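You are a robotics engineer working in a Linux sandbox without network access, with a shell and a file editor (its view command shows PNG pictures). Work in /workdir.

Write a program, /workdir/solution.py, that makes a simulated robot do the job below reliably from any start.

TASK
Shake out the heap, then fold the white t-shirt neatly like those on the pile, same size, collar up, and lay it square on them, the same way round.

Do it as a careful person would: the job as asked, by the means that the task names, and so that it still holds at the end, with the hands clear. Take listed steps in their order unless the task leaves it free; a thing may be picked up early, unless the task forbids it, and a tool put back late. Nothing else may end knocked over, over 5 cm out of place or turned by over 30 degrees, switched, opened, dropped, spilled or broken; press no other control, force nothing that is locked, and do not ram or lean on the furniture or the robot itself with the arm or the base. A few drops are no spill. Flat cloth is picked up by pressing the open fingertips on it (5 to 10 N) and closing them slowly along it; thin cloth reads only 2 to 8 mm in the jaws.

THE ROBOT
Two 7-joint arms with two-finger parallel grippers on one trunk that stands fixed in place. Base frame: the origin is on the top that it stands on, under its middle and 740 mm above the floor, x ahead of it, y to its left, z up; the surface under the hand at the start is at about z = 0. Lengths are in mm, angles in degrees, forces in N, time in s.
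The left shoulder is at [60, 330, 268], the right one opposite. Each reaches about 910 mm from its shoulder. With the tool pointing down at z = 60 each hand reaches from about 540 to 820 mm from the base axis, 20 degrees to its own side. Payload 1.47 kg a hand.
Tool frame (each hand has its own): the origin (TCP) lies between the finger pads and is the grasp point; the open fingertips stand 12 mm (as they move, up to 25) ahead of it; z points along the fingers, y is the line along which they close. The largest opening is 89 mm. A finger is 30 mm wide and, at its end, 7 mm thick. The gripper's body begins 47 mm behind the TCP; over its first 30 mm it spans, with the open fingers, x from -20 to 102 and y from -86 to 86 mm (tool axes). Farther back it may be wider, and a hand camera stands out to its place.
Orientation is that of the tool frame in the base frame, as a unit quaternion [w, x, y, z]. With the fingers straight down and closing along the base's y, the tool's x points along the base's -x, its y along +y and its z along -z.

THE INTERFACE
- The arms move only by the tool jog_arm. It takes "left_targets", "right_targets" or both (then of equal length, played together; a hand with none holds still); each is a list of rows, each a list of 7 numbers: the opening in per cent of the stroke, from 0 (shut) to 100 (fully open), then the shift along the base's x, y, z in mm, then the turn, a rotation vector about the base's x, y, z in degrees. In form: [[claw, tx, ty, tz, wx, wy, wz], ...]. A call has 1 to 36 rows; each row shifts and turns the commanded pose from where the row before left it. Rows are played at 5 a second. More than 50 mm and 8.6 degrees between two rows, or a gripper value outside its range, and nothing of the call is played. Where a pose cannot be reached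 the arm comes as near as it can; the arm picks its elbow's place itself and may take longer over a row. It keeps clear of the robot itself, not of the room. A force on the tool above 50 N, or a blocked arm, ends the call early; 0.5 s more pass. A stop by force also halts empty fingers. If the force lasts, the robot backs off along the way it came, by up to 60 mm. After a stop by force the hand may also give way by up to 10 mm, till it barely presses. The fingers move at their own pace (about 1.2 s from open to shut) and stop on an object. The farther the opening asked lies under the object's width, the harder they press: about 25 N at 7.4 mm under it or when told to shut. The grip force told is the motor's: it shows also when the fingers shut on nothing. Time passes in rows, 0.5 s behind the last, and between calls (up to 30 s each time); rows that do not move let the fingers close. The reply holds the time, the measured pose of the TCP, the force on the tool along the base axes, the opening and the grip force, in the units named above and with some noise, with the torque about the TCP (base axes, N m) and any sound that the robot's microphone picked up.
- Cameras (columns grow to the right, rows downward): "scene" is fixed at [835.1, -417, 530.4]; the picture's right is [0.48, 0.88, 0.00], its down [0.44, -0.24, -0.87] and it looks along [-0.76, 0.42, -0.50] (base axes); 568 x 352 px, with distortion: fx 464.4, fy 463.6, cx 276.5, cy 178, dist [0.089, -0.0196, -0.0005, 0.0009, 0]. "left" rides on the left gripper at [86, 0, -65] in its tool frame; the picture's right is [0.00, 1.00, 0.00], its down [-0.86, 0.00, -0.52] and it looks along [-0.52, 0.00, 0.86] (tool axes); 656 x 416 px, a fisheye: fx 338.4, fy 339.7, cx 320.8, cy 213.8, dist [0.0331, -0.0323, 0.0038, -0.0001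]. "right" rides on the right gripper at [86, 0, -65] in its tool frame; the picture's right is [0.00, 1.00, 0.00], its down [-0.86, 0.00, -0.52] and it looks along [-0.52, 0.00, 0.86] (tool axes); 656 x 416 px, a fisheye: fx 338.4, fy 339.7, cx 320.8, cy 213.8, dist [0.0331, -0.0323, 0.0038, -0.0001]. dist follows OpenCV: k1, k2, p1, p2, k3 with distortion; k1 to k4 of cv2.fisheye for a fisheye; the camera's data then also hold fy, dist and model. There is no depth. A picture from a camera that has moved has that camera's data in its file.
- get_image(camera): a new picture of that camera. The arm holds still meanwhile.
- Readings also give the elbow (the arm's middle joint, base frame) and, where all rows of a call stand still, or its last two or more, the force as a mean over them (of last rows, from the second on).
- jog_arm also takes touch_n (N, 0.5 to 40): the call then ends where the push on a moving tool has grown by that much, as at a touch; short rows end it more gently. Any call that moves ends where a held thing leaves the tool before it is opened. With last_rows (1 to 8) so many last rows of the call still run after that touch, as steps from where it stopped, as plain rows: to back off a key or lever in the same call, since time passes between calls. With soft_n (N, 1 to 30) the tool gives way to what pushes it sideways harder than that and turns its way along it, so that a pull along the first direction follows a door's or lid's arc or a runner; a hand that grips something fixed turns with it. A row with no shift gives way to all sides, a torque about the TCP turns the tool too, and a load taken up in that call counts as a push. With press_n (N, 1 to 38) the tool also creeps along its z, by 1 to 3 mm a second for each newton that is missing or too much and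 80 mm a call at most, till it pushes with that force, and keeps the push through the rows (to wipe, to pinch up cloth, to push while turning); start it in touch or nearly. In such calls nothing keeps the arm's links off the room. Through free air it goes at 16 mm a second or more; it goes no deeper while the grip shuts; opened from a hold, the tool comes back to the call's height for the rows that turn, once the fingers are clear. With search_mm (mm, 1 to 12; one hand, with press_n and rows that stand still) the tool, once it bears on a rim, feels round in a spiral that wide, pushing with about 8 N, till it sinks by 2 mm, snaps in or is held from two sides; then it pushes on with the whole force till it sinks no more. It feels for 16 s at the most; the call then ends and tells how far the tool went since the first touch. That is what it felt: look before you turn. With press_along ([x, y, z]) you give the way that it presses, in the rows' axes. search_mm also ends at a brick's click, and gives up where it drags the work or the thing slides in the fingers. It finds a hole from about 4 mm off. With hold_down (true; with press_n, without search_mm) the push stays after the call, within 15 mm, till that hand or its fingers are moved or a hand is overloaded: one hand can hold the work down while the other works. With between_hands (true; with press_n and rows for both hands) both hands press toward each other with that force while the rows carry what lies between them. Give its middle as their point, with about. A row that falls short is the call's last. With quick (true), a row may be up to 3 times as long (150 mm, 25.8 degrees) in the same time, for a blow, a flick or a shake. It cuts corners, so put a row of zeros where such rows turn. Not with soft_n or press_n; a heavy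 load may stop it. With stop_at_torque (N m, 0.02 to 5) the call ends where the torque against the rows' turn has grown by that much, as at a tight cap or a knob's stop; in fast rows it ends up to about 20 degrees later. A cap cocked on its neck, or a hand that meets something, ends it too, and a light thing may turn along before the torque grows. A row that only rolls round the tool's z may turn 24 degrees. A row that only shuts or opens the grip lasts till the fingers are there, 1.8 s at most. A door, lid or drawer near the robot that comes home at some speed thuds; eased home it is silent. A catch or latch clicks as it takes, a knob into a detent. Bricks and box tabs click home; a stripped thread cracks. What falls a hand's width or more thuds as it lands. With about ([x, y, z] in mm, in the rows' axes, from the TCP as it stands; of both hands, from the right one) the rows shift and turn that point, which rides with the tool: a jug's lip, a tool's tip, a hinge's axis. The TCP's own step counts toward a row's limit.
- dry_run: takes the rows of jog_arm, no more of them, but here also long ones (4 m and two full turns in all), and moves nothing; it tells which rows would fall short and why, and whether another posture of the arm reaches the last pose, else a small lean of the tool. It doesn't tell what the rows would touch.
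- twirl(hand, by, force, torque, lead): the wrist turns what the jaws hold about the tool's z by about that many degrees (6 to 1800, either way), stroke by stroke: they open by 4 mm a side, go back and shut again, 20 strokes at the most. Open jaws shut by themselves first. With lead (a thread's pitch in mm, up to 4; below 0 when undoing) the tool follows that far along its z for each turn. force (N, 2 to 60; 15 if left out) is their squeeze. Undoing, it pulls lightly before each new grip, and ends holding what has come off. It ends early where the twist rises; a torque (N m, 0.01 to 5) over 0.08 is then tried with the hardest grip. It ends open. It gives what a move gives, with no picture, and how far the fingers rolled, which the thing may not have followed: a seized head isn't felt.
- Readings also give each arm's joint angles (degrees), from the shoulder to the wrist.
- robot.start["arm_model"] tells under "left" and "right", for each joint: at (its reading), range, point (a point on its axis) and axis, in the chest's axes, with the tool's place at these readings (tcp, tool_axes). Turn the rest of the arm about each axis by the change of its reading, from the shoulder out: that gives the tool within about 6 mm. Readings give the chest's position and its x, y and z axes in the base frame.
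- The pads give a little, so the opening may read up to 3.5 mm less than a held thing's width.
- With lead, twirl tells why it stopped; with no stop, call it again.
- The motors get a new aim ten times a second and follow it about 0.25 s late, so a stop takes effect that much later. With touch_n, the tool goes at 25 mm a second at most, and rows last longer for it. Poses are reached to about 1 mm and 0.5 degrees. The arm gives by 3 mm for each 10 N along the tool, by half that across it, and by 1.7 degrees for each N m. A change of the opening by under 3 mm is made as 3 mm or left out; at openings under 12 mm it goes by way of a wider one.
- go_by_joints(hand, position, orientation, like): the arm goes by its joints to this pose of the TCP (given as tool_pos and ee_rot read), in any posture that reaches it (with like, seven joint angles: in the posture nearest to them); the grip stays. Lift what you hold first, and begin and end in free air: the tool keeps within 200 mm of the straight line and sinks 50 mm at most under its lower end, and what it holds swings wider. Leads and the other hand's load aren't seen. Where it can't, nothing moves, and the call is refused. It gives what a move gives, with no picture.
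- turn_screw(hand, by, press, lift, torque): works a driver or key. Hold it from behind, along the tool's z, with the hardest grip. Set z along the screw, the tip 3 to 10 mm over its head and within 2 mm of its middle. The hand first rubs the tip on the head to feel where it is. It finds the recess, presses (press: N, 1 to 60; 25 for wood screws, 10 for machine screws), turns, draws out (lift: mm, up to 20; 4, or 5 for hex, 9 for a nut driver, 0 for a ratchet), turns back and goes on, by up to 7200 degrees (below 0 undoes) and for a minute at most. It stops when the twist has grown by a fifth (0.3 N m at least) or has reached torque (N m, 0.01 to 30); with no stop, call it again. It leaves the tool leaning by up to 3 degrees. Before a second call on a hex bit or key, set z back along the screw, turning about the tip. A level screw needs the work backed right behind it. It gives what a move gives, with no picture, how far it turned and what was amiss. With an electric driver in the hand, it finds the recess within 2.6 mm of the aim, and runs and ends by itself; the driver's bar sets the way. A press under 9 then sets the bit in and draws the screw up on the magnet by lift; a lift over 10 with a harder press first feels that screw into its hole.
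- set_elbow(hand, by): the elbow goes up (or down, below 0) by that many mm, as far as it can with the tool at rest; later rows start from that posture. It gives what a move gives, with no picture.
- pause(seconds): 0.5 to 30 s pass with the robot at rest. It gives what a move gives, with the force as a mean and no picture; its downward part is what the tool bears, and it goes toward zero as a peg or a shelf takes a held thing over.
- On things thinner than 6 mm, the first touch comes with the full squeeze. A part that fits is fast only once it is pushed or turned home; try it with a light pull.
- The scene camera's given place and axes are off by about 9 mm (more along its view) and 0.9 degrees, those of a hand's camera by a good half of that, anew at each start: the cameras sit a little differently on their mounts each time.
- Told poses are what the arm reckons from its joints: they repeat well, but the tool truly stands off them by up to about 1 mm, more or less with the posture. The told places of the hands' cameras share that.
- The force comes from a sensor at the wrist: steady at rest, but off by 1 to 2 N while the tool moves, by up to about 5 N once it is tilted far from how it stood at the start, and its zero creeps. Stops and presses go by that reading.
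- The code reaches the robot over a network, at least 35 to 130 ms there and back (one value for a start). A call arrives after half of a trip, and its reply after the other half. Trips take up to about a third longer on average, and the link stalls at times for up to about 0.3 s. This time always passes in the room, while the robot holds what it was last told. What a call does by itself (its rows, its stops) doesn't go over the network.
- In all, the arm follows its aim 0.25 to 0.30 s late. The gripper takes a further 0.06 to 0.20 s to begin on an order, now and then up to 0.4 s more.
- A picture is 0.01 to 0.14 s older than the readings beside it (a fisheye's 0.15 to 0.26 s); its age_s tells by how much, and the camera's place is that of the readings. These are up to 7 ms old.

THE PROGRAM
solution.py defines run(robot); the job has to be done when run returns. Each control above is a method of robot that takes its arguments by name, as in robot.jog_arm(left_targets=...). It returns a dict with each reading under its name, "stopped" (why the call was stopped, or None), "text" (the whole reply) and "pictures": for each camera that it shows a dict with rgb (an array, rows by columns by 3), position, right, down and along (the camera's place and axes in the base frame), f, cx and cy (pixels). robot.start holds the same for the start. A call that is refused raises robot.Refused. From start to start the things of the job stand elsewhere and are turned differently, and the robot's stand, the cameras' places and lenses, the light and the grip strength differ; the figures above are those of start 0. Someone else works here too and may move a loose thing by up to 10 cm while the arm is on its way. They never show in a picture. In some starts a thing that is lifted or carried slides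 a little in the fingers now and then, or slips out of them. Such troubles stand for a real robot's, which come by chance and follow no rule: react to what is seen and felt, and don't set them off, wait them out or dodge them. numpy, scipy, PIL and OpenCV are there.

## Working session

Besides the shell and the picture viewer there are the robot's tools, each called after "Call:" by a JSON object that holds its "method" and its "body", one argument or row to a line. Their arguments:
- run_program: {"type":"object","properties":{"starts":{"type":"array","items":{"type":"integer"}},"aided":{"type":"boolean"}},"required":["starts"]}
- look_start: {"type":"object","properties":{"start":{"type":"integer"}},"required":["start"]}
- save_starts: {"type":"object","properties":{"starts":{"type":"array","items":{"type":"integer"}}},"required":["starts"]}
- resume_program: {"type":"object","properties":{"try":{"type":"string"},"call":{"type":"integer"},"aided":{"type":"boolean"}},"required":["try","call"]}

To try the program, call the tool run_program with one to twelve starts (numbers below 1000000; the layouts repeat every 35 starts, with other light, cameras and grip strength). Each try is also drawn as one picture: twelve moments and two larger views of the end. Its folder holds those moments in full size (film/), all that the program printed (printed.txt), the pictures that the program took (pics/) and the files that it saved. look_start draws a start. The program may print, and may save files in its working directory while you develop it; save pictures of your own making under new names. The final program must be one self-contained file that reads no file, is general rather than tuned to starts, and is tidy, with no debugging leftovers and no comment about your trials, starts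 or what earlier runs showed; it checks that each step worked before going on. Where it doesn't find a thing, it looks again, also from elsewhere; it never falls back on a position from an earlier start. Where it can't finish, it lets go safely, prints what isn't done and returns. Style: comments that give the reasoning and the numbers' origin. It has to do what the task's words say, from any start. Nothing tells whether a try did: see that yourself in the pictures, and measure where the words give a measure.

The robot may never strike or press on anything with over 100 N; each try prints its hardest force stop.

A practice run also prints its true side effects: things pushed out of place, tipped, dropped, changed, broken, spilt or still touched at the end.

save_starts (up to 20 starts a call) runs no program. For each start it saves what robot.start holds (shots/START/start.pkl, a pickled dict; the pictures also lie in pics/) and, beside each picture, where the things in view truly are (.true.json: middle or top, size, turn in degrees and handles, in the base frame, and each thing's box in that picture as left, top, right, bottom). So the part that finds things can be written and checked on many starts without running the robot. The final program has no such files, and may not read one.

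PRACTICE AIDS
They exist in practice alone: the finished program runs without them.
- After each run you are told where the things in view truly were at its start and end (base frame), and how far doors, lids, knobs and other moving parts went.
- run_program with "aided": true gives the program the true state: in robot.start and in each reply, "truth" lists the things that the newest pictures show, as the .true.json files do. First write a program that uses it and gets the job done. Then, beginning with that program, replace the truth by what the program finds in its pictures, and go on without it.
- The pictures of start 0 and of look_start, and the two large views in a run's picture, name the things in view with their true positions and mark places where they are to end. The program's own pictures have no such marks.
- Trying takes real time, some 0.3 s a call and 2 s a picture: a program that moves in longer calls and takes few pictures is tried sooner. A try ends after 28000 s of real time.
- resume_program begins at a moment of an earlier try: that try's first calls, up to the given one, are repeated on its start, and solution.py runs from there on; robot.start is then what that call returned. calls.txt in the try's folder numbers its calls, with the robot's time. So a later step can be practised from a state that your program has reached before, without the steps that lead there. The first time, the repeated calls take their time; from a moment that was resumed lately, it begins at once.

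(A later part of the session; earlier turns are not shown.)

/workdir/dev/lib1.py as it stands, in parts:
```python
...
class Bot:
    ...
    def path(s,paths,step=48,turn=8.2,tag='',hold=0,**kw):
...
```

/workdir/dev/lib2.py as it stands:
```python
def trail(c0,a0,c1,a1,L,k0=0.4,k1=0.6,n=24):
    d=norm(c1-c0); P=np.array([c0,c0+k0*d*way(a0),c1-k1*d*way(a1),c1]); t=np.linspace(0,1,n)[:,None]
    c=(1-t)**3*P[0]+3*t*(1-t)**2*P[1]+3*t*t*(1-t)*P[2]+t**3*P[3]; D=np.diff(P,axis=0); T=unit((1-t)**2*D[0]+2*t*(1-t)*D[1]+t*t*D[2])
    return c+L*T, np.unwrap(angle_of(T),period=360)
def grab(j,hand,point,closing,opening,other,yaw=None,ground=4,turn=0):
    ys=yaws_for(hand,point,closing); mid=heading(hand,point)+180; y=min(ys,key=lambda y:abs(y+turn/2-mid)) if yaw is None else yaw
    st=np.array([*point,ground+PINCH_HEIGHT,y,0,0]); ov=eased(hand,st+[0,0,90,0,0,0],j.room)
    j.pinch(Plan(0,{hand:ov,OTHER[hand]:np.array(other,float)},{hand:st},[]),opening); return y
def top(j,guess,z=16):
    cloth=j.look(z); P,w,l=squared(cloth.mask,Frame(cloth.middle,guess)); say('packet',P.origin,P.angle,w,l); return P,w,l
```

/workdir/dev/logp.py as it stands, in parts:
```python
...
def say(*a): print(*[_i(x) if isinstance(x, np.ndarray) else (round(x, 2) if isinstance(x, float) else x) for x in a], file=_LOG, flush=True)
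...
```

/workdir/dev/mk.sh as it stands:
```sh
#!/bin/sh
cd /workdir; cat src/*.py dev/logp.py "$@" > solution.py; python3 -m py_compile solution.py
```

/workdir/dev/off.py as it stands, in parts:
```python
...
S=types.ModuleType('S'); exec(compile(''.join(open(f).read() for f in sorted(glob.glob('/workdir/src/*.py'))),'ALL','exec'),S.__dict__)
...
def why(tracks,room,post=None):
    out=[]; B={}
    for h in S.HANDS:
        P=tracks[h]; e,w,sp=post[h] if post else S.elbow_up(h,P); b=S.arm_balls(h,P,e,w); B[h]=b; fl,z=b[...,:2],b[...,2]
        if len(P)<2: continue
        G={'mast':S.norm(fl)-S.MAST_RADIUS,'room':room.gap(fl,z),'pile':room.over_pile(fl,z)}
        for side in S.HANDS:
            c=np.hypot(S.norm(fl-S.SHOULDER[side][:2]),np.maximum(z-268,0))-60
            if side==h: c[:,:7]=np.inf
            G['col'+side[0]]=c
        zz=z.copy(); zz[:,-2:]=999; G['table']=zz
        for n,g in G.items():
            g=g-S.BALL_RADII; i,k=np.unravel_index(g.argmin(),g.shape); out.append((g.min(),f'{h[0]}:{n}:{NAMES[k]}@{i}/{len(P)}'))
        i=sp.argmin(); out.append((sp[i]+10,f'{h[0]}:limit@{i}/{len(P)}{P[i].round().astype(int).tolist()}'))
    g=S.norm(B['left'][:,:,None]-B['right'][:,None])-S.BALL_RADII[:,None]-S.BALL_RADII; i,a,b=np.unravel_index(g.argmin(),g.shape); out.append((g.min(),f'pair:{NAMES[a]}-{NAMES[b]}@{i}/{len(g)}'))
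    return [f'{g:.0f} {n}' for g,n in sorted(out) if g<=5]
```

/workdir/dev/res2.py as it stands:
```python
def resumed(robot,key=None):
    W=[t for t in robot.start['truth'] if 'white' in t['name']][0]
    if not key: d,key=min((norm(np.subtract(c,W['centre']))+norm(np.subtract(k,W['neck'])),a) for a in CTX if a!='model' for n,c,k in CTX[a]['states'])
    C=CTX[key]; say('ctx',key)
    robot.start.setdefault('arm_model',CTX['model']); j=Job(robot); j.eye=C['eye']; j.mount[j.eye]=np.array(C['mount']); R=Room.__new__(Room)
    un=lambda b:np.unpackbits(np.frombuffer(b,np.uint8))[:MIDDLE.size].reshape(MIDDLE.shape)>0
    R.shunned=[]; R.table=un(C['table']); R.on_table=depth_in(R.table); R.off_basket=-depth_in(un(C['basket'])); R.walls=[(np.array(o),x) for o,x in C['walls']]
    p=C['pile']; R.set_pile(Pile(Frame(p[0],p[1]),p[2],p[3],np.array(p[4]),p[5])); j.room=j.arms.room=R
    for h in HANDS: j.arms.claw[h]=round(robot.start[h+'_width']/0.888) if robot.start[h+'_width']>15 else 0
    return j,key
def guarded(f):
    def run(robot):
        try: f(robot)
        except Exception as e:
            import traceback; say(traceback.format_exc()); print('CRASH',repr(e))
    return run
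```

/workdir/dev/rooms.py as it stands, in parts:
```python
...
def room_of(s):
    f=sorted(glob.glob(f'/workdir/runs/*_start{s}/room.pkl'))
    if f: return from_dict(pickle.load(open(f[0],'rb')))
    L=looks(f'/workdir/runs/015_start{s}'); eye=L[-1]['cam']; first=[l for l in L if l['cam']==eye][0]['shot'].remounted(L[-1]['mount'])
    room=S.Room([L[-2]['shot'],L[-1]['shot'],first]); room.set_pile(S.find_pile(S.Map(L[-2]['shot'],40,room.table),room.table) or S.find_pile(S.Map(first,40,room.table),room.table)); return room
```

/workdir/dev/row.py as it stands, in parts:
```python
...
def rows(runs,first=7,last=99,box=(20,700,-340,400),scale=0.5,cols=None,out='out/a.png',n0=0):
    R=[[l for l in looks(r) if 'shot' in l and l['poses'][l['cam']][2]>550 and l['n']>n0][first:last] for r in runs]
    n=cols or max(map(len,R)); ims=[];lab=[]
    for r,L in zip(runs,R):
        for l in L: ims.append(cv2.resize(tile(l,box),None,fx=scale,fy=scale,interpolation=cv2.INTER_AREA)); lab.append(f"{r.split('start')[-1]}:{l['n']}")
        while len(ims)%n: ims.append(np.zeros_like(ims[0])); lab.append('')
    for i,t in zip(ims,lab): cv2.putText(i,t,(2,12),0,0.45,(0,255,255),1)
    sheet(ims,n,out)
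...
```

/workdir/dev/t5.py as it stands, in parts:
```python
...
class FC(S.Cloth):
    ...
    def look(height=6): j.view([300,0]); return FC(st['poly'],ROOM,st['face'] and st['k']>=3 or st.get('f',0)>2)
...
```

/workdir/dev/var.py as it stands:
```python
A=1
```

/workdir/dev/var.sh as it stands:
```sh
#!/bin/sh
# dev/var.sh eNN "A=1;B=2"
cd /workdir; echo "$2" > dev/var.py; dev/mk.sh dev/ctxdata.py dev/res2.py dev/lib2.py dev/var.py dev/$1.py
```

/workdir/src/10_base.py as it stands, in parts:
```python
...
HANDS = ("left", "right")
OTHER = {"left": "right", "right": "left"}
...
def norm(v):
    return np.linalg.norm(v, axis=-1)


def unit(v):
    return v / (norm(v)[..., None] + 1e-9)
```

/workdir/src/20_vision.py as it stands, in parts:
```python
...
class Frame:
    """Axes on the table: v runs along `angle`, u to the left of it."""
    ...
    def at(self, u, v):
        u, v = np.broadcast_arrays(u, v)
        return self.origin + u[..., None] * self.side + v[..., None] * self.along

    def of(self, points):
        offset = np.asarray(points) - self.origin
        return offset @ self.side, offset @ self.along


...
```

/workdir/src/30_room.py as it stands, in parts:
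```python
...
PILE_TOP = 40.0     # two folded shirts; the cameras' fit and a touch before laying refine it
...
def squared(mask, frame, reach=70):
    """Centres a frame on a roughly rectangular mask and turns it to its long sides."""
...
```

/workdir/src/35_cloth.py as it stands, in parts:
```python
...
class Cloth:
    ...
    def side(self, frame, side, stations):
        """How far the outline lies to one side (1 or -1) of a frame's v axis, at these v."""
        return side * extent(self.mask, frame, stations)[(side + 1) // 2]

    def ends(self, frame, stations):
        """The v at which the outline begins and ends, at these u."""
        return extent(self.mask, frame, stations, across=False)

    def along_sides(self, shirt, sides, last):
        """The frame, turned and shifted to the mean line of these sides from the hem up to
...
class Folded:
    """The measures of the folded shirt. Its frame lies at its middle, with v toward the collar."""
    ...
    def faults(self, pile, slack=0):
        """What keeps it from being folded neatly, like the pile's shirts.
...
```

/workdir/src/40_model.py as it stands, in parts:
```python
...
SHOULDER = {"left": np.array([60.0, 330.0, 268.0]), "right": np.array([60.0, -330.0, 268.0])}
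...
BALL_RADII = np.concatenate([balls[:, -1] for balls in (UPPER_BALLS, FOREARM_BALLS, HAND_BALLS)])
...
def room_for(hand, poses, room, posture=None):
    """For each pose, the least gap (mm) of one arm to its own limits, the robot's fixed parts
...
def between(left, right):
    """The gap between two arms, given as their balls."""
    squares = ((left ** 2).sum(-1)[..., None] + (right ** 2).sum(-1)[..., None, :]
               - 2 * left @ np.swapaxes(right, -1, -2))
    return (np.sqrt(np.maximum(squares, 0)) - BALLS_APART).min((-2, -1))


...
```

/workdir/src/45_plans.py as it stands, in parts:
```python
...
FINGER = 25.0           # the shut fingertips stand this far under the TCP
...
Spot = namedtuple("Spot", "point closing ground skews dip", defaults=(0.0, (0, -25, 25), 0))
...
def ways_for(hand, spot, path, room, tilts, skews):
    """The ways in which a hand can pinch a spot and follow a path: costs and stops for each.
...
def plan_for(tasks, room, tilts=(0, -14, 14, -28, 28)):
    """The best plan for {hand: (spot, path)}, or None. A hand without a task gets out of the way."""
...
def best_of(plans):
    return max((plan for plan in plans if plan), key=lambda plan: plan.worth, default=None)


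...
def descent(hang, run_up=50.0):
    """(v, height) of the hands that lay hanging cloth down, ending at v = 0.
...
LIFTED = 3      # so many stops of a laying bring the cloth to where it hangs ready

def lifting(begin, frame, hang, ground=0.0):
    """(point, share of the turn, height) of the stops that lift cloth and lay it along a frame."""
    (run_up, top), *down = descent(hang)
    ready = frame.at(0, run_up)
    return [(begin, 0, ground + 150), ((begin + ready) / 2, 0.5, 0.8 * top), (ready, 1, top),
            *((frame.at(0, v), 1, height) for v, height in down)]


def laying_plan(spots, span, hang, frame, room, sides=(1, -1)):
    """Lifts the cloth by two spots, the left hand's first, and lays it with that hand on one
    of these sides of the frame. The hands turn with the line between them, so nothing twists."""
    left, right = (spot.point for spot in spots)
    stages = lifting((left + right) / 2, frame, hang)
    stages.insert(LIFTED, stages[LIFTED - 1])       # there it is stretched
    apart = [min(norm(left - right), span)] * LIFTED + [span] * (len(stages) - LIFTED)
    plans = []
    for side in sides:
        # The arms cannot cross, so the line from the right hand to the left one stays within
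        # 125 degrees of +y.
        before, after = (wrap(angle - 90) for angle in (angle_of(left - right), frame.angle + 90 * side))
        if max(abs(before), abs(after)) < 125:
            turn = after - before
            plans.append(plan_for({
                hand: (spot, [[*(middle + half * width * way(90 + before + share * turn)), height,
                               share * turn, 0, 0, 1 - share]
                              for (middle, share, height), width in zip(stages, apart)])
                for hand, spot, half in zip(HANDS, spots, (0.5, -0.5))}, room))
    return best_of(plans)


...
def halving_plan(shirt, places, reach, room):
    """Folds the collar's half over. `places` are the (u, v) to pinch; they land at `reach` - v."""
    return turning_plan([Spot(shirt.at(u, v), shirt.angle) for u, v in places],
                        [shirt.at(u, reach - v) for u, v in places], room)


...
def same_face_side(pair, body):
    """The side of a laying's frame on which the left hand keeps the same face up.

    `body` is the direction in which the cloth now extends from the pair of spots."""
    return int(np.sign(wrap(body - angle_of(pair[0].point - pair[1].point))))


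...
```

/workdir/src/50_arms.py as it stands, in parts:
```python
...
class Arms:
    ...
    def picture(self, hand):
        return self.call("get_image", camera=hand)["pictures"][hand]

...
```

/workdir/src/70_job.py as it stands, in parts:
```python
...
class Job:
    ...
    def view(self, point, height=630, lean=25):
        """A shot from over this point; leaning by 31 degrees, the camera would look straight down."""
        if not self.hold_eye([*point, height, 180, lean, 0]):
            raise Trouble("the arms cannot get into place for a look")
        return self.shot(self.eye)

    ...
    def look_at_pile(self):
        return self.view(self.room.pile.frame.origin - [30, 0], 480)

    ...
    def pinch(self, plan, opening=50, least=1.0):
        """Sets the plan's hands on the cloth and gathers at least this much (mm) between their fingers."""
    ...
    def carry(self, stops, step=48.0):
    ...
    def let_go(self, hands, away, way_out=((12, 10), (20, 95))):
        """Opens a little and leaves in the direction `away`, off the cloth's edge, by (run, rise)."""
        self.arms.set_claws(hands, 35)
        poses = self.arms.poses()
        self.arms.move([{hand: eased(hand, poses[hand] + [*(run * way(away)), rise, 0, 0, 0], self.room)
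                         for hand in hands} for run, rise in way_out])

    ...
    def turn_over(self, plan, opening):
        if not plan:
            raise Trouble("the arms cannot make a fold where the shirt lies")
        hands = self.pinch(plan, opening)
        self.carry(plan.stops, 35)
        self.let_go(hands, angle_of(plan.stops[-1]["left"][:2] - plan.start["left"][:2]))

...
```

View /workdir/out/a.png

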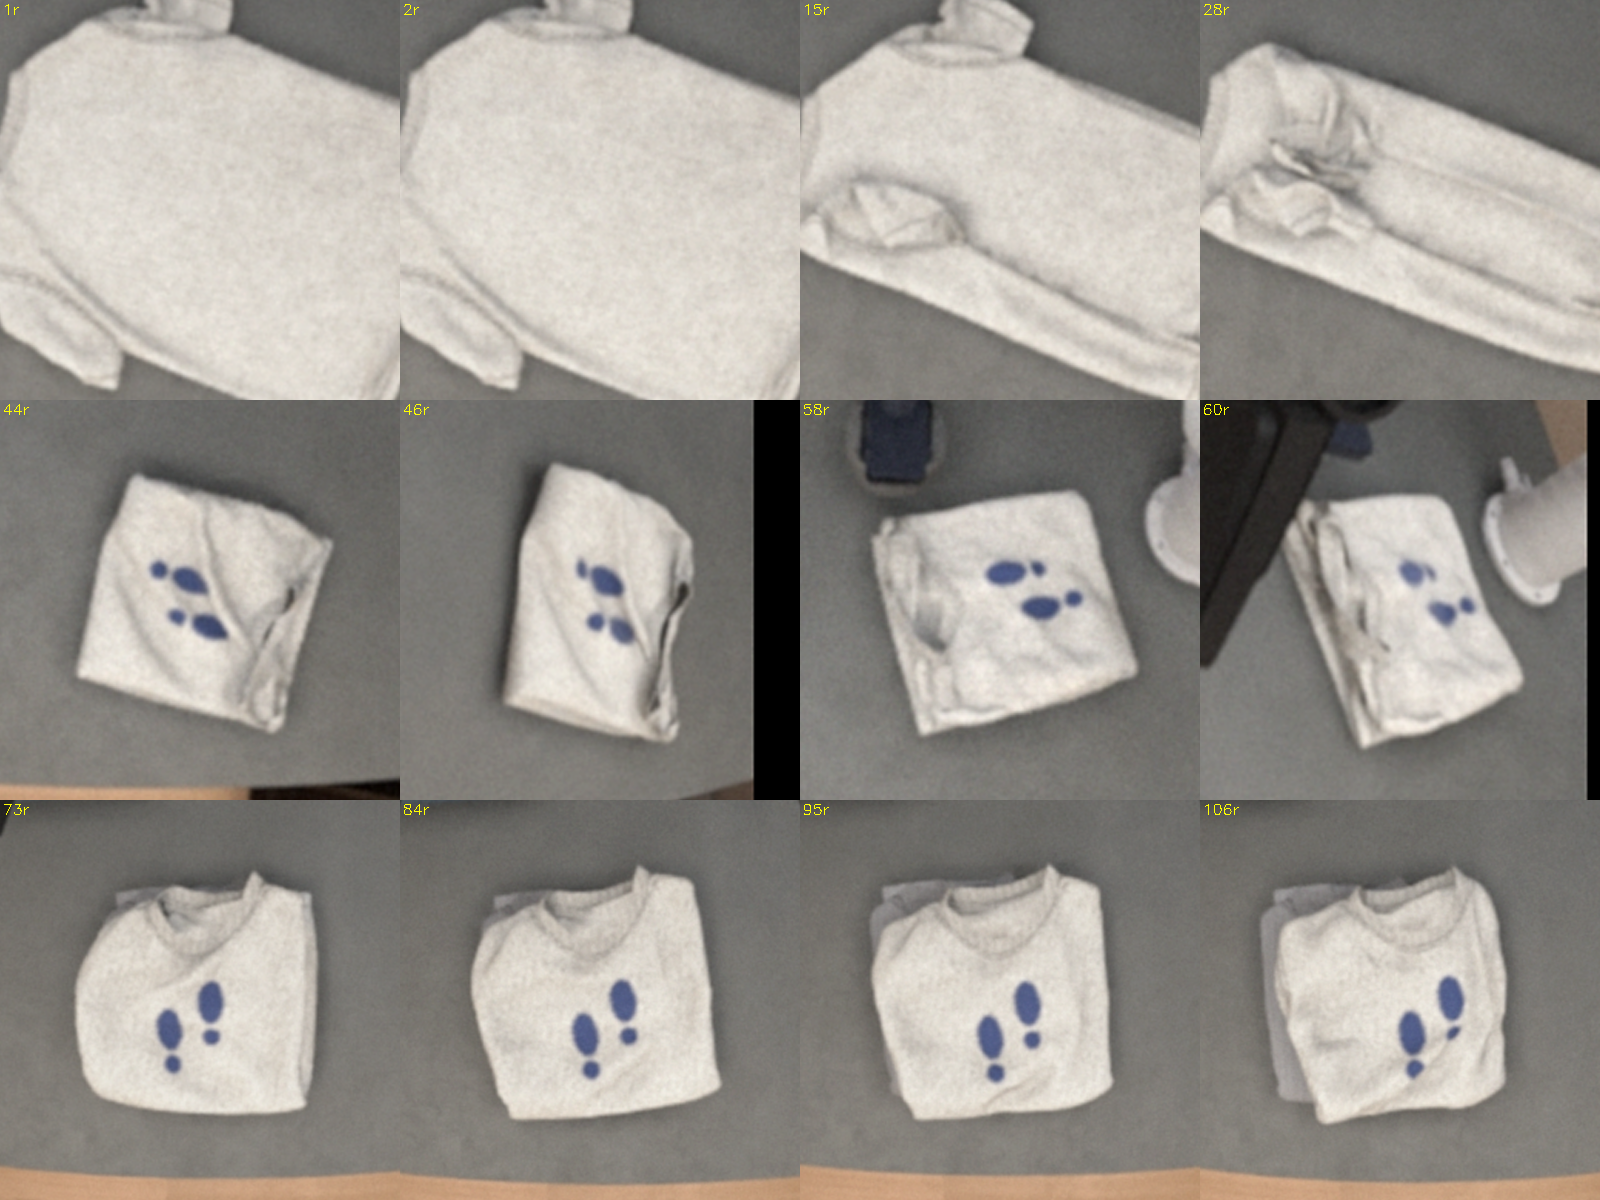

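```bash
cd /workdir && cat > dev/e30.py <<'EOF'
@guarded
def run(robot):
    j,key=resumed(robot,'017:11'); shirt=Frame([440,200],252)
    cloth=j.look(10); pile=j.room.pile
    shirt,edges=cloth.along_sides(shirt,(1,-1),430)
    neck,length=shirt.of(cloth.neck(shirt))
    across=neck+np.array([U,-U]); places=list(zip(across,cloth.ends(shirt,across)[1]-INSET))
    say('places',np.array(places),'len',float(length),'edges',edges[:,-1], 'profile', cloth.ends(shirt,np.arange(-100,101,10))[1])
    reach=2*(length-pile.length-26)
    spots=[Spot(shirt.at(u,v),shirt.angle) for u,v in places]; lands=[shirt.at(u+np.sign(u)*WIDEN,reach-v) for u,v in places]
    paths=[]
    for spot,landing in zip(spots,lands):
        move=landing-spot.point
        paths.append([[*(spot.point+share*move),FINGER+8+rise*norm(move)/2,0,*(-tilt*LEAN*unit(move)),1] for share,rise,tilt in ARC])
    plan=best_of(plan_for(dict(zip(hands,zip(spots,paths))),j.room) for hands in (HANDS,HANDS[::-1]))
    for s in plan.stops: say(s['left'],s['right'])
    j.turn_over(plan,OPEN)
    cloth=j.look(16); f=Folded(cloth,shirt.angle+180); print(f.faults(pile))
    j.view(f.frame.origin-[40,0],420)
EOF
dev/var.sh e30 "U=70;INSET=14;WIDEN=0;LEAN=20;OPEN=60;ARC=((0.03,0.2,0),(0.2,0.6,0.3),(0.5,0.85,1),(0.8,0.55,1),(1,0.06,1))"
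```

```text
(no output)
```

Call:
{"method": "resume_program", "body": {
  "try": "038_start11",
  "call": 127,
  "aided": true
}}

```text
start 11: the program ran to its end; ended at 295 s after 16 calls; force stops 0; side effects: none; picture: runs/039_start11/film.png
truly, at the start (base frame, mm): white t-shirt middle [386.0, -70.0, 36.0], its own corners (two of the hem, then the upper outer ends) [[399.0, -139.0, 2.0], [369.0, -94.0, 2.0], [384.0, 38.0, 1.0], [463.0, -97.0, 11.0]], the middle of its top edge [393.0, -32.0, 40.0], 16% lying open; folded grey t-shirt middle [406.0, -427.0, 31.0], turned 95.0 degrees; folded black t-shirt middle [404.0, -422.0, 10.0], turned 92.0 degrees
truly, at the end (base frame, mm): white t-shirt middle [411.0, 105.0, 14.0], its own corners (two of the hem, then the upper outer ends) [[424.0, 198.0, 6.0], [499.0, 189.0, 14.0], [458.0, 96.0, 8.0], [288.0, 102.0, 1.0]], the middle of its top edge [452.0, 170.0, 40.0], 28% lying open
['its size is off']
```

```bash
cd /workdir; cut -c1-200 runs/039_start11/log.txt; python3 dev/pics.py - right 400
```

```text
ctx 017:11
1 t=261 pic right own [421,203,6] [488,198,13] [403,-145,12] [324,-159,21] neck [308,-244,2] top 40.0
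places [76,453,-64,461] len 486.47 edges [101,-94] profile [442,456,464,473,477,485,486,482,479,478,476,477,476,477,480,484,485,471,466,456,429]
[384,-225,76,161,-13,5] [249,-187,78,136,20,-19]
[408,-156,162,161,-15,-1] [274,-115,167,136,18,-25]
[450,-34,215,161,-20,-14] [317,11,222,136,14,-38]
[491,88,151,161,-20,-14] [360,138,155,136,14,-38]
[519,169,46,161,-20,-14] [389,222,46,136,23,-23]
  pinch -7.99 ('l', [380, -237, 42, 161, -13, 5]) ('r', [245, -199, 42, 136, 20, -19])
2 [108] t=265 go_by_joints<travel L[380,330,520,180,5,0] w31.5 F[0,0,0] e1 R[246,-200,130,136,20,-19] w88.5 F[0,0,0] e13 
3 [109] t=267 go_by_joints<travel L[380,-237,129,161,-10,0] w31.5 F[0,0,0] e2 R[245,-200,130,136,20,-19] w88.5 F[0,0,0] e14 
4 [110] t=269 pinch<turn_over L[380,-238,130,161,-10,-1] w53.7 F[-1,0,0] e2 R[246,-199,130,136,20,-19] w53.7 F[0,0,0] e14 
5 [112] t=270 pinch<turn_over L[380,-237,41,161,-13,4] w53.7 F[0,0,0] e3 R[245,-199,42,136,20,-19] w53.7 F[0,0,0] e13 
6 [118] t=272 pinch<turn_over L[381,-238,28,161,-13,4] w54.0 F[-1,1,7] e2 R[246,-198,28,136,20,-19] w54.0 F[0,0,5] e9 
7 [147] t=278 pinch<turn_over L[382,-238,30,161,-13,4] w6.3 F[0,1,8] e3 R[245,-197,31,136,21,-19] w3.6 F[2,0,6] e10 
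8 [171] t=283 carry<turn_over L[517,171,41,161,-20,-14] w4.8 F[-1,0,2] e6 R[389,220,44,136,23,-23] w3.6 F[0,0,0] e11 
9 [178] t=284 let_go<turn_over L[517,171,41,161,-20,-14] w30.3 F[-1,0,0] e6 R[389,220,44,136,23,-23] w31.5 F[0,0,0] e11 
10 [183] t=285 let_go<turn_over L[524,190,136,161,-20,-14] w30.9 F[-1,0,0] e3 R[395,239,140,136,26,-18] w31.5 F[0,0,0] e9 
11 [185] t=288 go_by_joints<travel L[381,330,520,180,5,0] w30.9 F[0,0,0] e3 R[395,239,139,136,26,-18] w31.5 F[0,0,0] e9 
12 [187] t=291 go_by_joints<travel L[381,330,520,180,5,0] w30.9 F[0,0,0] e3 R[300,0,630,180,29,5] w31.5 F[0,0,0] e1 
13 [188] t=293 hold_eye<view L[381,330,520,180,5,0] w30.9 F[-1,0,0] e4 R[300,0,630,180,29,5] w88.5 F[0,0,0] e1 
14 t=293 pic right own [424,198,6] [499,189,14] [458,96,8] [288,102,1] neck [452,170,40] top 50.0
  folded [407,111] 431.34 235.0 215.0 out 14.32 fill 0.86 collar 17.09 ink 267
15 [191] t=295 go_by_joints<travel L[381,330,520,180,5,0] w30.9 F[-1,0,0] e4 R[367,111,420,180,25,0] w88.5 F[0,0,0] e0 
16 t=295 pic right own [424,198,6] [499,189,14] [458,96,8] [288,102,1] neck [452,170,40] top 50.0
{'white': ([411.0, 105.0, 14.0], None, 50.0), 'grey': ([406.0, -427.0, 31.0], 95.0, None), 'black': ([404.0, -422.0, 10.0], 92.0, None)}
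```

View /workdir/out/a.png

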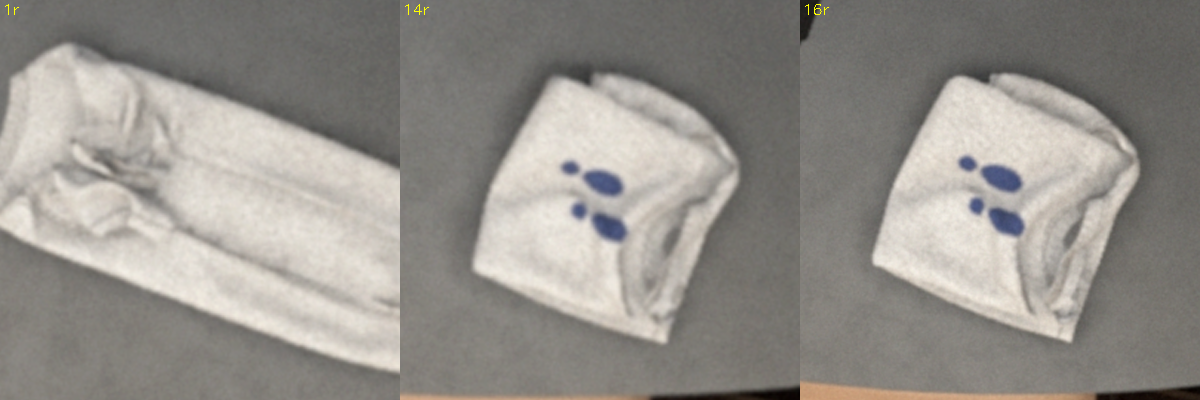

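```bash
cd /workdir && grep -l "length-25\|length - 25" dev/e*.py; cat dev/e20.py | head -40; dev/var.sh e30 "U=85;INSET=10;WIDEN=7;LEAN=20;OPEN=56;ARC=((0.03,0.2,0),(0.2,0.7,0.3),(0.5,0.97,1),(0.8,0.72,1),(0.95,0.36,1),(1,0.06,1))"
```

```text
dev/e21.py
@guarded
def run(robot):
    j,key=resumed(robot,'017:11'); A=j.arms; h='right'
    P=Frame([352,-114],255); l=228; w=226
    pile=j.room.pile.frame; turn=wrap(pile.angle-P.angle)
    p=P.at(w/2-14,0)
    y=grab(j,h,p,P.angle+90,70,[420,300,330,262,-6,-40],turn=turn)
    onto=Frame(pile.at(-(w/2-14),0),pile.angle-90)
    down=[[*onto.at(0,v),z+PILE_TOP+5,y+turn,0,0] for v,z in descent(w-14,30)]
    zt=down[0][2]
    groups=[[[*P.at(w/2-30,0),100,y,0,0],[*P.at(0.15*w,0),180,y,0,0]],[[*P.at(-0.2*w,0),260,y,0,0],[*P.at(-0.25*w,0),zt,y,0,0]],[[430,-350,zt,y+turn/2,0,0],down[0]],down[1:3],down[3:]]
    for g in groups:
        j.carry([{h:np.array(q,float)} for q in g],28); j.shot('left'); A.picture('scene')
    j.let_go([h],onto.angle); j.look_at_pile(); A.picture('scene')
```

Call:
{"method": "resume_program", "body": {
  "try": "038_start11",
  "call": 127,
  "aided": true
}}

```text
start 11: the program ran to its end; ended at 295 s after 18 calls; force stops 0; side effects: none; picture: runs/040_start11/film.png
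truly, at the start (base frame, mm): white t-shirt middle [386.0, -70.0, 36.0], its own corners (two of the hem, then the upper outer ends) [[399.0, -139.0, 2.0], [369.0, -94.0, 2.0], [384.0, 38.0, 1.0], [463.0, -97.0, 11.0]], the middle of its top edge [393.0, -32.0, 40.0], 16% lying open; folded grey t-shirt middle [406.0, -427.0, 31.0], turned 95.0 degrees; folded black t-shirt middle [404.0, -422.0, 10.0], turned 92.0 degrees
truly, at the end (base frame, mm): white t-shirt middle [418.0, 103.0, 15.0], its own corners (two of the hem, then the upper outer ends) [[416.0, 189.0, 5.0], [487.0, 183.0, 6.0], [473.0, 132.0, 10.0], [377.0, 115.0, 15.0]], the middle of its top edge [460.0, 204.0, 27.0], 27% lying open
['something sticks out', 'its collar is not in the middle']
```

```bash
cd /workdir; cut -c1-200 runs/040_start11/log.txt | grep -v go_by; python3 dev/pics.py - right 400
```

```text
ctx 017:11
1 t=261 pic right own [421,203,6] [488,198,13] [403,-145,12] [324,-159,21] neck [308,-244,2] top 40.0
places [91,447,-79,456] len 486.48 edges [101,-92] profile [443,456,466,473,478,485,486,482,480,478,477,477,476,477,481,484,485,471,466,456,431]
[236,-177,77,161,0,0] [400,-224,75,161,-13,5]
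[259,-107,185,161,-2,-6] [425,-158,179,161,-15,-1]
[300,17,244,161,-6,-19] [467,-40,235,161,-20,-14]
[340,141,190,161,-6,-19] [510,78,183,161,-11,-6]
[360,204,111,161,-6,-19] [531,137,108,161,-7,-2]
[367,224,46,161,-6,-19] [538,156,46,161,-3,3]
  pinch 15.67 ('r', [396, -236, 42, 161, -13, 5]) ('l', [232, -190, 42, 161, 0, 0])
4 [6] t=268 pinch<turn_over L[232,-190,130,161,0,0] w49.5 F[-1,0,0] e2 R[396,-236,131,161,-13,5] w49.5 F[0,0,0] e2 
5 [8] t=269 pinch<turn_over L[233,-189,42,161,0,0] w49.5 F[0,0,0] e4 R[396,-236,41,161,-13,5] w49.5 F[0,0,0] e1 
6 [15] t=271 pinch<turn_over L[233,-190,28,161,0,0] w50.4 F[-1,1,7] e4 R[397,-235,27,161,-13,5] w50.4 F[-1,1,7] e1 
7 [40] t=277 pinch<turn_over L[233,-191,30,161,0,0] w3.3 F[0,0,7] e3 R[399,-235,30,161,-13,5] w5.1 F[1,2,6] e1 
8 [62] t=282 carry<turn_over L[363,215,74,161,-7,-19] w2.7 F[0,0,0] e37 R[531,144,73,161,-5,1] w4.8 F[0,0,0] e18 
10 [73] t=284 carry<turn_over L[366,226,41,161,-6,-19] w2.7 F[0,0,1] e2 R[535,154,42,161,-4,2] w4.8 F[-1,0,2] e19 
11 [78] t=285 let_go<turn_over L[366,226,40,161,-6,-19] w30.9 F[-1,0,0] e1 R[535,155,42,161,-4,2] w30.9 F[0,0,0] e19 
12 [83] t=286 let_go<turn_over L[372,245,136,161,-6,-19] w30.9 F[-1,0,0] e11 R[541,174,138,161,1,7] w30.9 F[0,0,0] e17 
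15 [90] t=294 hold_eye<view L[380,330,520,180,5,0] w30.9 F[-1,0,0] e0 R[300,0,630,180,29,5] w88.8 F[0,0,0] e2 
16 t=294 pic right own [416,189,5] [487,183,6] [473,132,10] [377,115,15] neck [460,204,27] top 62.0
  folded [421,108] 434.64 209.0 224.0 out 18.18 fill 0.85 collar 27.77 ink 259
18 t=295 pic right own [416,189,5] [487,183,6] [473,132,10] [377,115,15] neck [460,204,27] top 62.0
{'white': ([418.0, 103.0, 15.0], None, 62.0), 'grey': ([406.0, -427.0, 31.0], 95.0, None), 'black': ([404.0, -422.0, 10.0], 92.0, None)}
```

View /workdir/out/a.png

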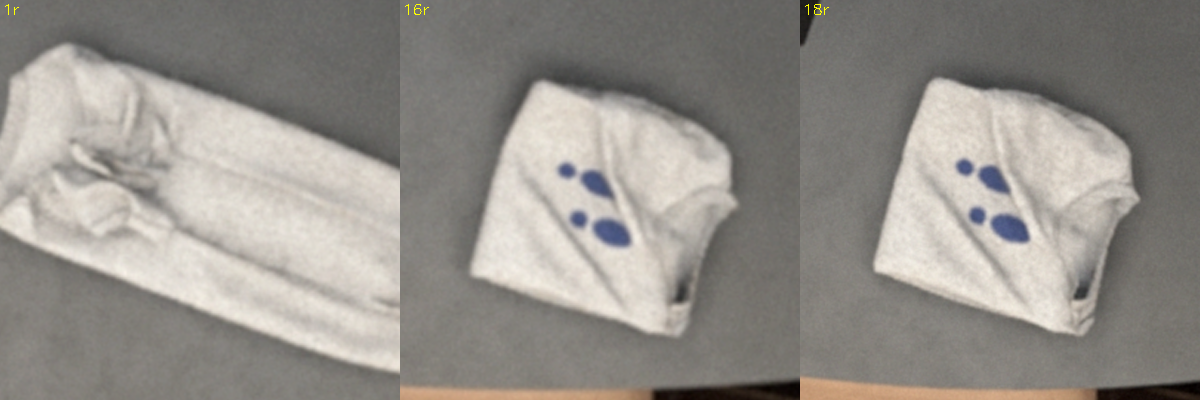

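```bash
cd /workdir && cat dev/rooms.py | head -30 && cat > dev/t9.py <<'EOF'
import sys; sys.path.insert(0,'/workdir/dev')
from off import *; from rooms import room_of
for s in range(35):
    R=room_of(s); P=R.pile; far=S.OTHER[P.hand]
    c=[P.frame.at(u*84,-92) for u in (1,-1)]; d=[S.norm(k-S.SHOULDER[far][:2]) for k in c]; k=int(np.argmin(d))
    print(s,P.frame.origin.round(),round(P.frame.angle%360),'far hand',round(d[k]),'near hand',round(S.norm(c[1-k]-S.SHOULDER[P.hand][:2])),'ready',round(S.norm(P.frame.at((-1,1)[k]*84,165)-S.SHOULDER[P.hand][:2])),round(S.norm(P.frame.at((1,-1)[k]*84,165)-S.SHOULDER[P.hand][:2])))
EOF
python3 dev/t9.py
```

```text
from off import *
def from_dict(C):
    R=S.Room.__new__(S.Room); un=lambda b:np.unpackbits(np.frombuffer(b,np.uint8))[:S.MIDDLE.size].reshape(S.MIDDLE.shape)>0
    R.table=un(C['table']); R.on_table=S.depth_in(R.table); b=un(C['basket']); R.off_basket=-S.depth_in(b) if b.any() else np.full(b.shape,999.); R.walls=[(np.array(o),x) for o,x in C['walls']]; R.shunned=[]
    p=C['pile']; R.set_pile(S.Pile(S.Frame(p[0],p[1]),p[2],p[3],np.array(p[4]),p[5])); return R
def room_of(s):
    f=sorted(glob.glob(f'/workdir/runs/*_start{s}/room.pkl'))
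    if f: return from_dict(pickle.load(open(f[0],'rb')))
    L=looks(f'/workdir/runs/015_start{s}'); eye=L[-1]['cam']; first=[l for l in L if l['cam']==eye][0]['shot'].remounted(L[-1]['mount'])
    room=S.Room([L[-2]['shot'],L[-1]['shot'],first]); room.set_pile(S.find_pile(S.Map(L[-2]['shot'],40,room.table),room.table) or S.find_pile(S.Map(first,40,room.table),room.table)); return room
0 [ 448. -504.] 186 far hand 877 near hand 547 ready 361 240
1 [ 399. -376.] 180 far hand 758 near hand 450 ready 217 179
2 [ 392. -463.] 186 far hand 814 near hand 479 ready 293 173
3 [ 456. -459.] 169 far hand 881 near hand 523 ready 283 250
4 [ 368. -596.] 185 far hand 922 near hand 532 ready 394 240
5 [ 362. -523.] 176 far hand 871 near hand 480 ready 297 173
6 [330. 403.] 312 far hand 760 near hand 336 ready 443 335
7 [ 378. -455.] 179 far hand 814 near hand 460 ready 257 159
8 [ 426. -435.] 190 far hand 800 near hand 502 ready 306 196
9 [ 448. -480.] 170 far hand 893 near hand 526 ready 293 244
10 [ 403. -409.] 205 far hand 736 near hand 477 ready 322 175
11 [ 408. -421.] 184 far hand 790 near hand 477 ready 267 178
12 [ 425. -370.] 181 far hand 766 near hand 474 ready 237 203
13 [ 502. -458.] 181 far hand 881 near hand 576 ready 353 280
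14 [ 382. -426.] 168 far hand 815 near hand 441 ready 203 179
15 [ 395. -380.] 189 far hand 739 near hand 455 ready 243 159
16 [ 399. -409.] 158 far hand 831 near hand 438 ready 182 226
17 [ 478. -510.] 182 far hand 908 near hand 575 ready 371 270
18 [ 370. -488.] 163 far hand 874 near hand 458 ready 228 180
19 [ 457. -501.] 176 far hand 902 near hand 549 ready 332 250
20 [ 440. -452.] 178 far hand 847 near hand 513 ready 292 220
21 [ 427. -409.] 172 far hand 817 near hand 480 ready 237 217
22 [ 340. -319.] 183 far hand 670 near hand 383 ready 146 140
23 [ 490. -557.] 175 far hand 969 near hand 605 ready 392 302
24 [ 485. -449.] 184 far hand 857 near hand 558 ready 342 258
25 [ 455. -478.] 177 far hand 880 near hand 537 ready 317 241
26 [ 444. -378.] 179 far hand 787 near hand 493 ready 253 224
27 [327. 452.] 313 far hand 805 near hand 363 ready 445 323
28 [340. 422.] 308 far hand 788 near hand 361 ready 448 328
29 [ 440. -410.] 186 far hand 795 near hand 505 ready 290 208
30 [332. 432.] 315 far hand 782 near hand 349 ready 450 337
31 [ 487. -448.] 192 far hand 841 near hand 564 ready 368 258
32 [ 337. -462.] 163 far hand 835 near hand 417 ready 190 144
33 [ 477. -546.] 192 far hand 916 near hand 594 ready 430 291
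34 [ 472. -389.] 191 far hand 788 near hand 533 ready 317 235
```

```bash
cd /workdir && cp -r src old/src_040 && python3 - <<'EOF'
p='/workdir/src/45_plans.py'; s=open(p).read()
s=s.replace('''def lifting(begin, frame, hang, ground=0.0):
    """(point, share of the turn, height) of the stops that lift cloth and lay it along a frame."""
    (run_up, top), *down = descent(hang)
    ready = frame.at(0, run_up)
    return [(begin, 0, ground + 150), ((begin + ready) / 2, 0.5, 0.8 * top), (ready, 1, top),
            *((frame.at(0, v), 1, height) for v, height in down)]
''','''def lifting(begin, frame, hang, ground=0.0, onto=0.0):
    """(point, share of the turn, height) of the stops that lift cloth from a ground this high
    and lay it along a frame, onto something that high."""
    (run_up, top), *down = descent(hang)
    ready = frame.at(0, run_up)
    return [(begin, 0, ground + 150), ((begin + ready) / 2, 0.5, max(0.8 * top, min(top + onto, 350))),
            (ready, 1, top + onto), *((frame.at(0, v), 1, height + onto) for v, height in down)]
''')
s=s.replace('def laying_plan(spots, span, hang, frame, room, sides=(1, -1)):','def laying_plan(spots, span, hang, frame, room, sides=(1, -1), onto=0.0):')
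s=s.replace('stages = lifting((left + right) / 2, frame, hang)\n','stages = lifting((left + right) / 2, frame, hang, 0, onto)\n')
open(p,'w').write(s)
EOF
cat > dev/e31.py <<'EOF'
@guarded
def run(robot):
    j,key=resumed(robot,'017:11'); shirt=Frame([440,200],252); pile=j.room.pile
    if HALVE:
        cloth=j.look(10)
        shirt,edges=cloth.along_sides(shirt,(1,-1),430)
        neck,length=shirt.of(cloth.neck(shirt))
        across=edges[:,0]+[-17,17]; places=list(zip(across,cloth.ends(shirt,across)[0]+8))
        say('places',np.array(places),'len',float(length),'edges',edges[:,0],shirt.origin,shirt.angle)
        j.turn_over(halving_plan(shirt,places,length-35,j.room),56)
    cloth=j.look(16); F,w,l=squared(cloth.mask,Frame(cloth.middle,shirt.angle)); say('packet',F.origin,F.angle,float(w),float(l), np.ptp(F.of(cloth.edge),axis=1))
    u,v=F.of(cloth.edge)
    us=[side*(cloth.side(F,side,[-l/2+30])[0]-SIDE) for side in (1,-1)]
    spots=[Spot(F.at(a,b+INSET),F.angle,6) for a,b in zip(us,cloth.ends(F,us)[0])]
    hang=np.ptp(v)-BITE
    goal=Frame(pile.frame.at(0,-(np.ptp(v)/2-BITE)),pile.frame.angle+180)
    plans=[laying_plan(pair,us[0]-us[1]+WIDEN,hang,goal,j.room,[-same_face_side(pair,F.angle)],PILE_TOP+10) for pair in (spots,spots[::-1])]
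    say('plans',[p and float(p.worth) for p in plans]); plan=best_of(plans)
    for s in plan.stops: say(s['left'],s['right'])
    hands=j.pinch(plan,OPEN,4)
    j.carry(plan.stops[:LIFTED],40); j.arms.picture('scene')
    j.carry(plan.stops[LIFTED:],35); j.arms.picture('scene')
    j.let_go(hands,goal.angle)
    j.look_at_pile(); j.arms.picture('scene')
EOF
dev/var.sh e31 "HALVE=1;SIDE=18;INSET=12;BITE=24;WIDEN=4;OPEN=66"
```

```text
(no output)
```

Call:
{"method": "resume_program", "body": {
  "try": "038_start11",
  "call": 127,
  "aided": true
}}

```text
start 11: the program ran to its end; ended at 293 s after 15 calls; force stops 0; side effects: none; picture: runs/041_start11/film.png
truly, at the start (base frame, mm): white t-shirt middle [386.0, -70.0, 36.0], its own corners (two of the hem, then the upper outer ends) [[399.0, -139.0, 2.0], [369.0, -94.0, 2.0], [384.0, 38.0, 1.0], [463.0, -97.0, 11.0]], the middle of its top edge [393.0, -32.0, 40.0], 16% lying open; folded grey t-shirt middle [406.0, -427.0, 31.0], turned 95.0 degrees; folded black t-shirt middle [404.0, -422.0, 10.0], turned 92.0 degrees
truly, at the end (base frame, mm): white t-shirt middle [337.0, -111.0, 13.0], its own corners (two of the hem, then the upper outer ends) [[272.0, -203.0, 18.0], [353.0, -230.0, 20.0], [398.0, -139.0, 9.0], [325.0, -157.0, 12.0]], the middle of its top edge [303.0, -231.0, 2.0], 27% lying open
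CRASH AttributeError("'NoneType' object has no attribute 'stops'")
```

```bash
cd /workdir; cut -c1-200 runs/041_start11/log.txt | grep -v go_by; python3 dev/pics.py - right,scene 320
```

```text
ctx 017:11
1 t=261 pic right own [421,203,6] [488,198,13] [403,-145,12] [324,-159,21] neck [308,-244,2] top 40.0
places [80,2,-79,6] len 485.48 edges [97,-96] [455,215] 251.08
  pinch 3.15 ('l', [530, 187, 42, 161, -13, 5]) ('r', [378, 235, 42, 341, 26, -9])
5 [8] t=271 pinch<turn_over L[530,187,130,161,-13,4] w49.5 F[0,0,0] e2 R[379,235,130,341,26,-9] w49.5 F[0,0,0] e5 
6 [10] t=272 pinch<turn_over L[530,188,42,161,-14,5] w49.5 F[0,0,0] e3 R[378,236,42,341,27,-9] w49.5 F[0,0,-1] e5 
7 [18] t=274 pinch<turn_over L[531,187,28,161,-13,4] w50.1 F[-2,1,7] e3 R[379,236,30,341,27,-9] w50.4 F[-1,-1,7] e4 
8 [26] t=276 pinch<turn_over L[532,186,30,161,-13,4] w2.7 F[0,-1,6] e3 R[378,236,32,341,27,-9] w3.6 F[0,-2,7] e5 
9 [49] t=281 carry<turn_over L[384,-233,43,161,2,8] w2.7 F[-1,0,0] e18 R[236,-180,42,341,10,-9] w3.3 F[1,1,1] e24 
10 [58] t=283 let_go<turn_over L[384,-234,42,161,2,8] w30.3 F[-1,0,0] e19 R[236,-180,42,341,10,-9] w31.2 F[0,0,0] e23 
11 [64] t=285 let_go<turn_over L[378,-251,136,161,2,8] w30.3 F[0,0,0] e14 R[230,-200,137,341,10,-9] w31.2 F[0,0,0] e47 
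14 [69] t=293 hold_eye<view L[381,331,519,180,5,0] w30.9 F[0,0,0] e1 R[300,1,630,180,29,5] w88.8 F[0,0,0] e0 
15 t=293 pic right own [272,-203,18] [353,-230,20] [398,-139,9] [325,-157,12] neck [303,-231,2] top 43.0
packet [334,-112] 252.65 201.0 232.0 [209,244]
plans [None, None]
Traceback (most recent call last):
  File "solution.py", line 1933, in run
    try: f(robot)
         ~^^^^^^^
  File "solution.py", line 1966, in run
    for s in plan.stops: say(s['left'],s['right'])
             ^^^^^^^^^^
AttributeError: 'NoneType' object has no attribute 'stops'

{'white': ([337.0, -111.0, 13.0], None, 43.0), 'black': ([404.0, -422.0, 10.0], 92.0, None), 'grey': ([406.0, -427.0, 31.0], 95.0, None)}
```

View /workdir/out/a.png

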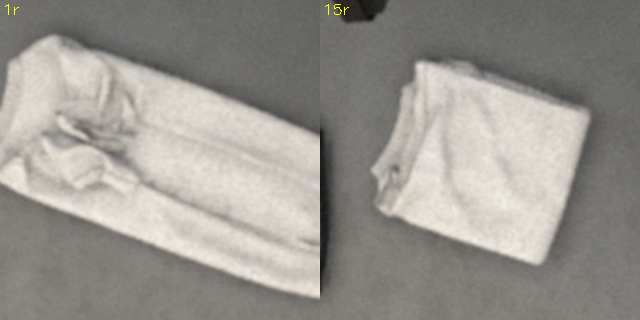

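```bash
cd /workdir && export OMP_NUM_THREADS=1 OPENBLAS_NUM_THREADS=1; python3 - <<'EOF'
import re
p='/workdir/dev/off.py'; s=open(p).read()
s=s.replace("""        for side in S.HANDS:
            c=np.hypot(S.norm(fl-S.SHOULDER[side][:2]),np.maximum(z-268,0))-60
            if side==h: c[:,:7]=np.inf
            G['col'+side[0]]=c
""","""        c=np.hypot(S.norm(fl-S.SHOULDER[h][:2]),np.maximum(z-268,0))-68; c[:,:7]=np.inf; G['own']=c
        G['other']=np.hypot(S.norm(fl-S.SHOULDER[S.OTHER[h]][:2]),np.maximum(z-380,0))-np.interp(z,[100,220],[68,108])
""").replace("-S.BALL_RADII[:,None]-S.BALL_RADII;","-S.BALLS_APART;")
open(p,'w').write(s)
EOF
cat > dev/t10.py <<'EOF'
import sys; sys.path.insert(0,'/workdir/dev')
from off import *; from rooms import room_of
R=room_of(11); pile=R.pile; F=S.Frame([334,-112],252.65)
spots=[S.Spot(F.at(u,-104),F.angle,6) for u in (84,-84)]; hang=220; goal=S.Frame(pile.frame.at(0,-98),pile.frame.angle+180)
orig=S.plan_for
def spy(tasks,room,tilts=(0,-14,14,-28,28)):
    count=2+len(next(iter(tasks.values()))[1]); rows=np.linspace(0,count-1,4*count-3); blend=np.maximum(0,1-np.abs(rows[:,None]-np.arange(count)))
    W={h:S.ways_for(h,*tasks[h],room,tilts,tasks[h][0].skews) for h in tasks}
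    G={h:S.room_for(h,blend@W[h][1],room) for h in tasks}
    for h in tasks: print(h,len(W[h][0]),G[h][0].min(1).round())
    gap=np.minimum(S.between(G['left'][1][:,None],G['right'][1][None]).min(-1),np.minimum.outer(G['left'][0].min(1),G['right'][0].min(1)))
    i,k=np.unravel_index(gap.argmax(),gap.shape); print(gap.max()); print(np.hstack([W['left'][1][i],W['right'][1][k]]).round().astype(int))
    print(why({'left':blend@W['left'][1][i],'right':blend@W['right'][1][k]},room))
    return orig(tasks,room,tilts)
S.plan_for=spy
for pair in (spots,spots[::-1]): print(S.laying_plan(pair,172,hang,goal,R,[-S.same_face_side(pair,F.angle)],50) is not None)
EOF
python3 dev/t10.py
```

```text
left 22 [-21. -16. -21. -16. -21. -16. -21. -14. -14. -14. -14. -14. -96. -10.
 -96. -10. -96. -10. -96. -10. -96. -10.]
right 30 [  -11.  -939.    -6.  -939.   -16.  -939.    -2.  -939.   -21.  -939.
  -397.   -11.  -397.     2.  -397.   -24.  -397.     8.  -397.   -36.
   -11. -1015.    -8. -1015.   -14. -1015.    -7. -1015.   -17. -1015.]
-14.403730468466591
[[ 445  -38  136  138    0    0  285   12  136  188    0    0]
 [ 445  -38   48  138    0    0  285   12   48  188    0    0]
 [ 445  -38  150  138    0    0  285   12  150  188    0    0]
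 [ 367 -171  330  194    0    0  235 -276  330  244  -17   -5]
 [ 230 -351  330  249    3  -12  243 -518  330  299    0    0]
 [ 230 -349  330  249    3  -12  243 -520  330  299    0    0]
 [ 340 -340  250  249    7  -17  353 -512  250  299    0    0]
 [ 400 -336  178  249    8  -16  414 -507  178  299    0    0]
 [ 454 -332  115  249    9  -15  468 -503  115  299    0    0]
 [ 499 -328   81  249   13  -20  512 -500   81  299    0    0]]
['-14 l:other:b-@20/37', '-12 pair:wr-fl@9/37', '-11 r:room:elb@14/37', '-7 r:limit@20/37[243, -520, 330, 299, 0, 0]', '1 l:limit@16/37[230, -351, 330, 249, 3, -12]']
False
False
```

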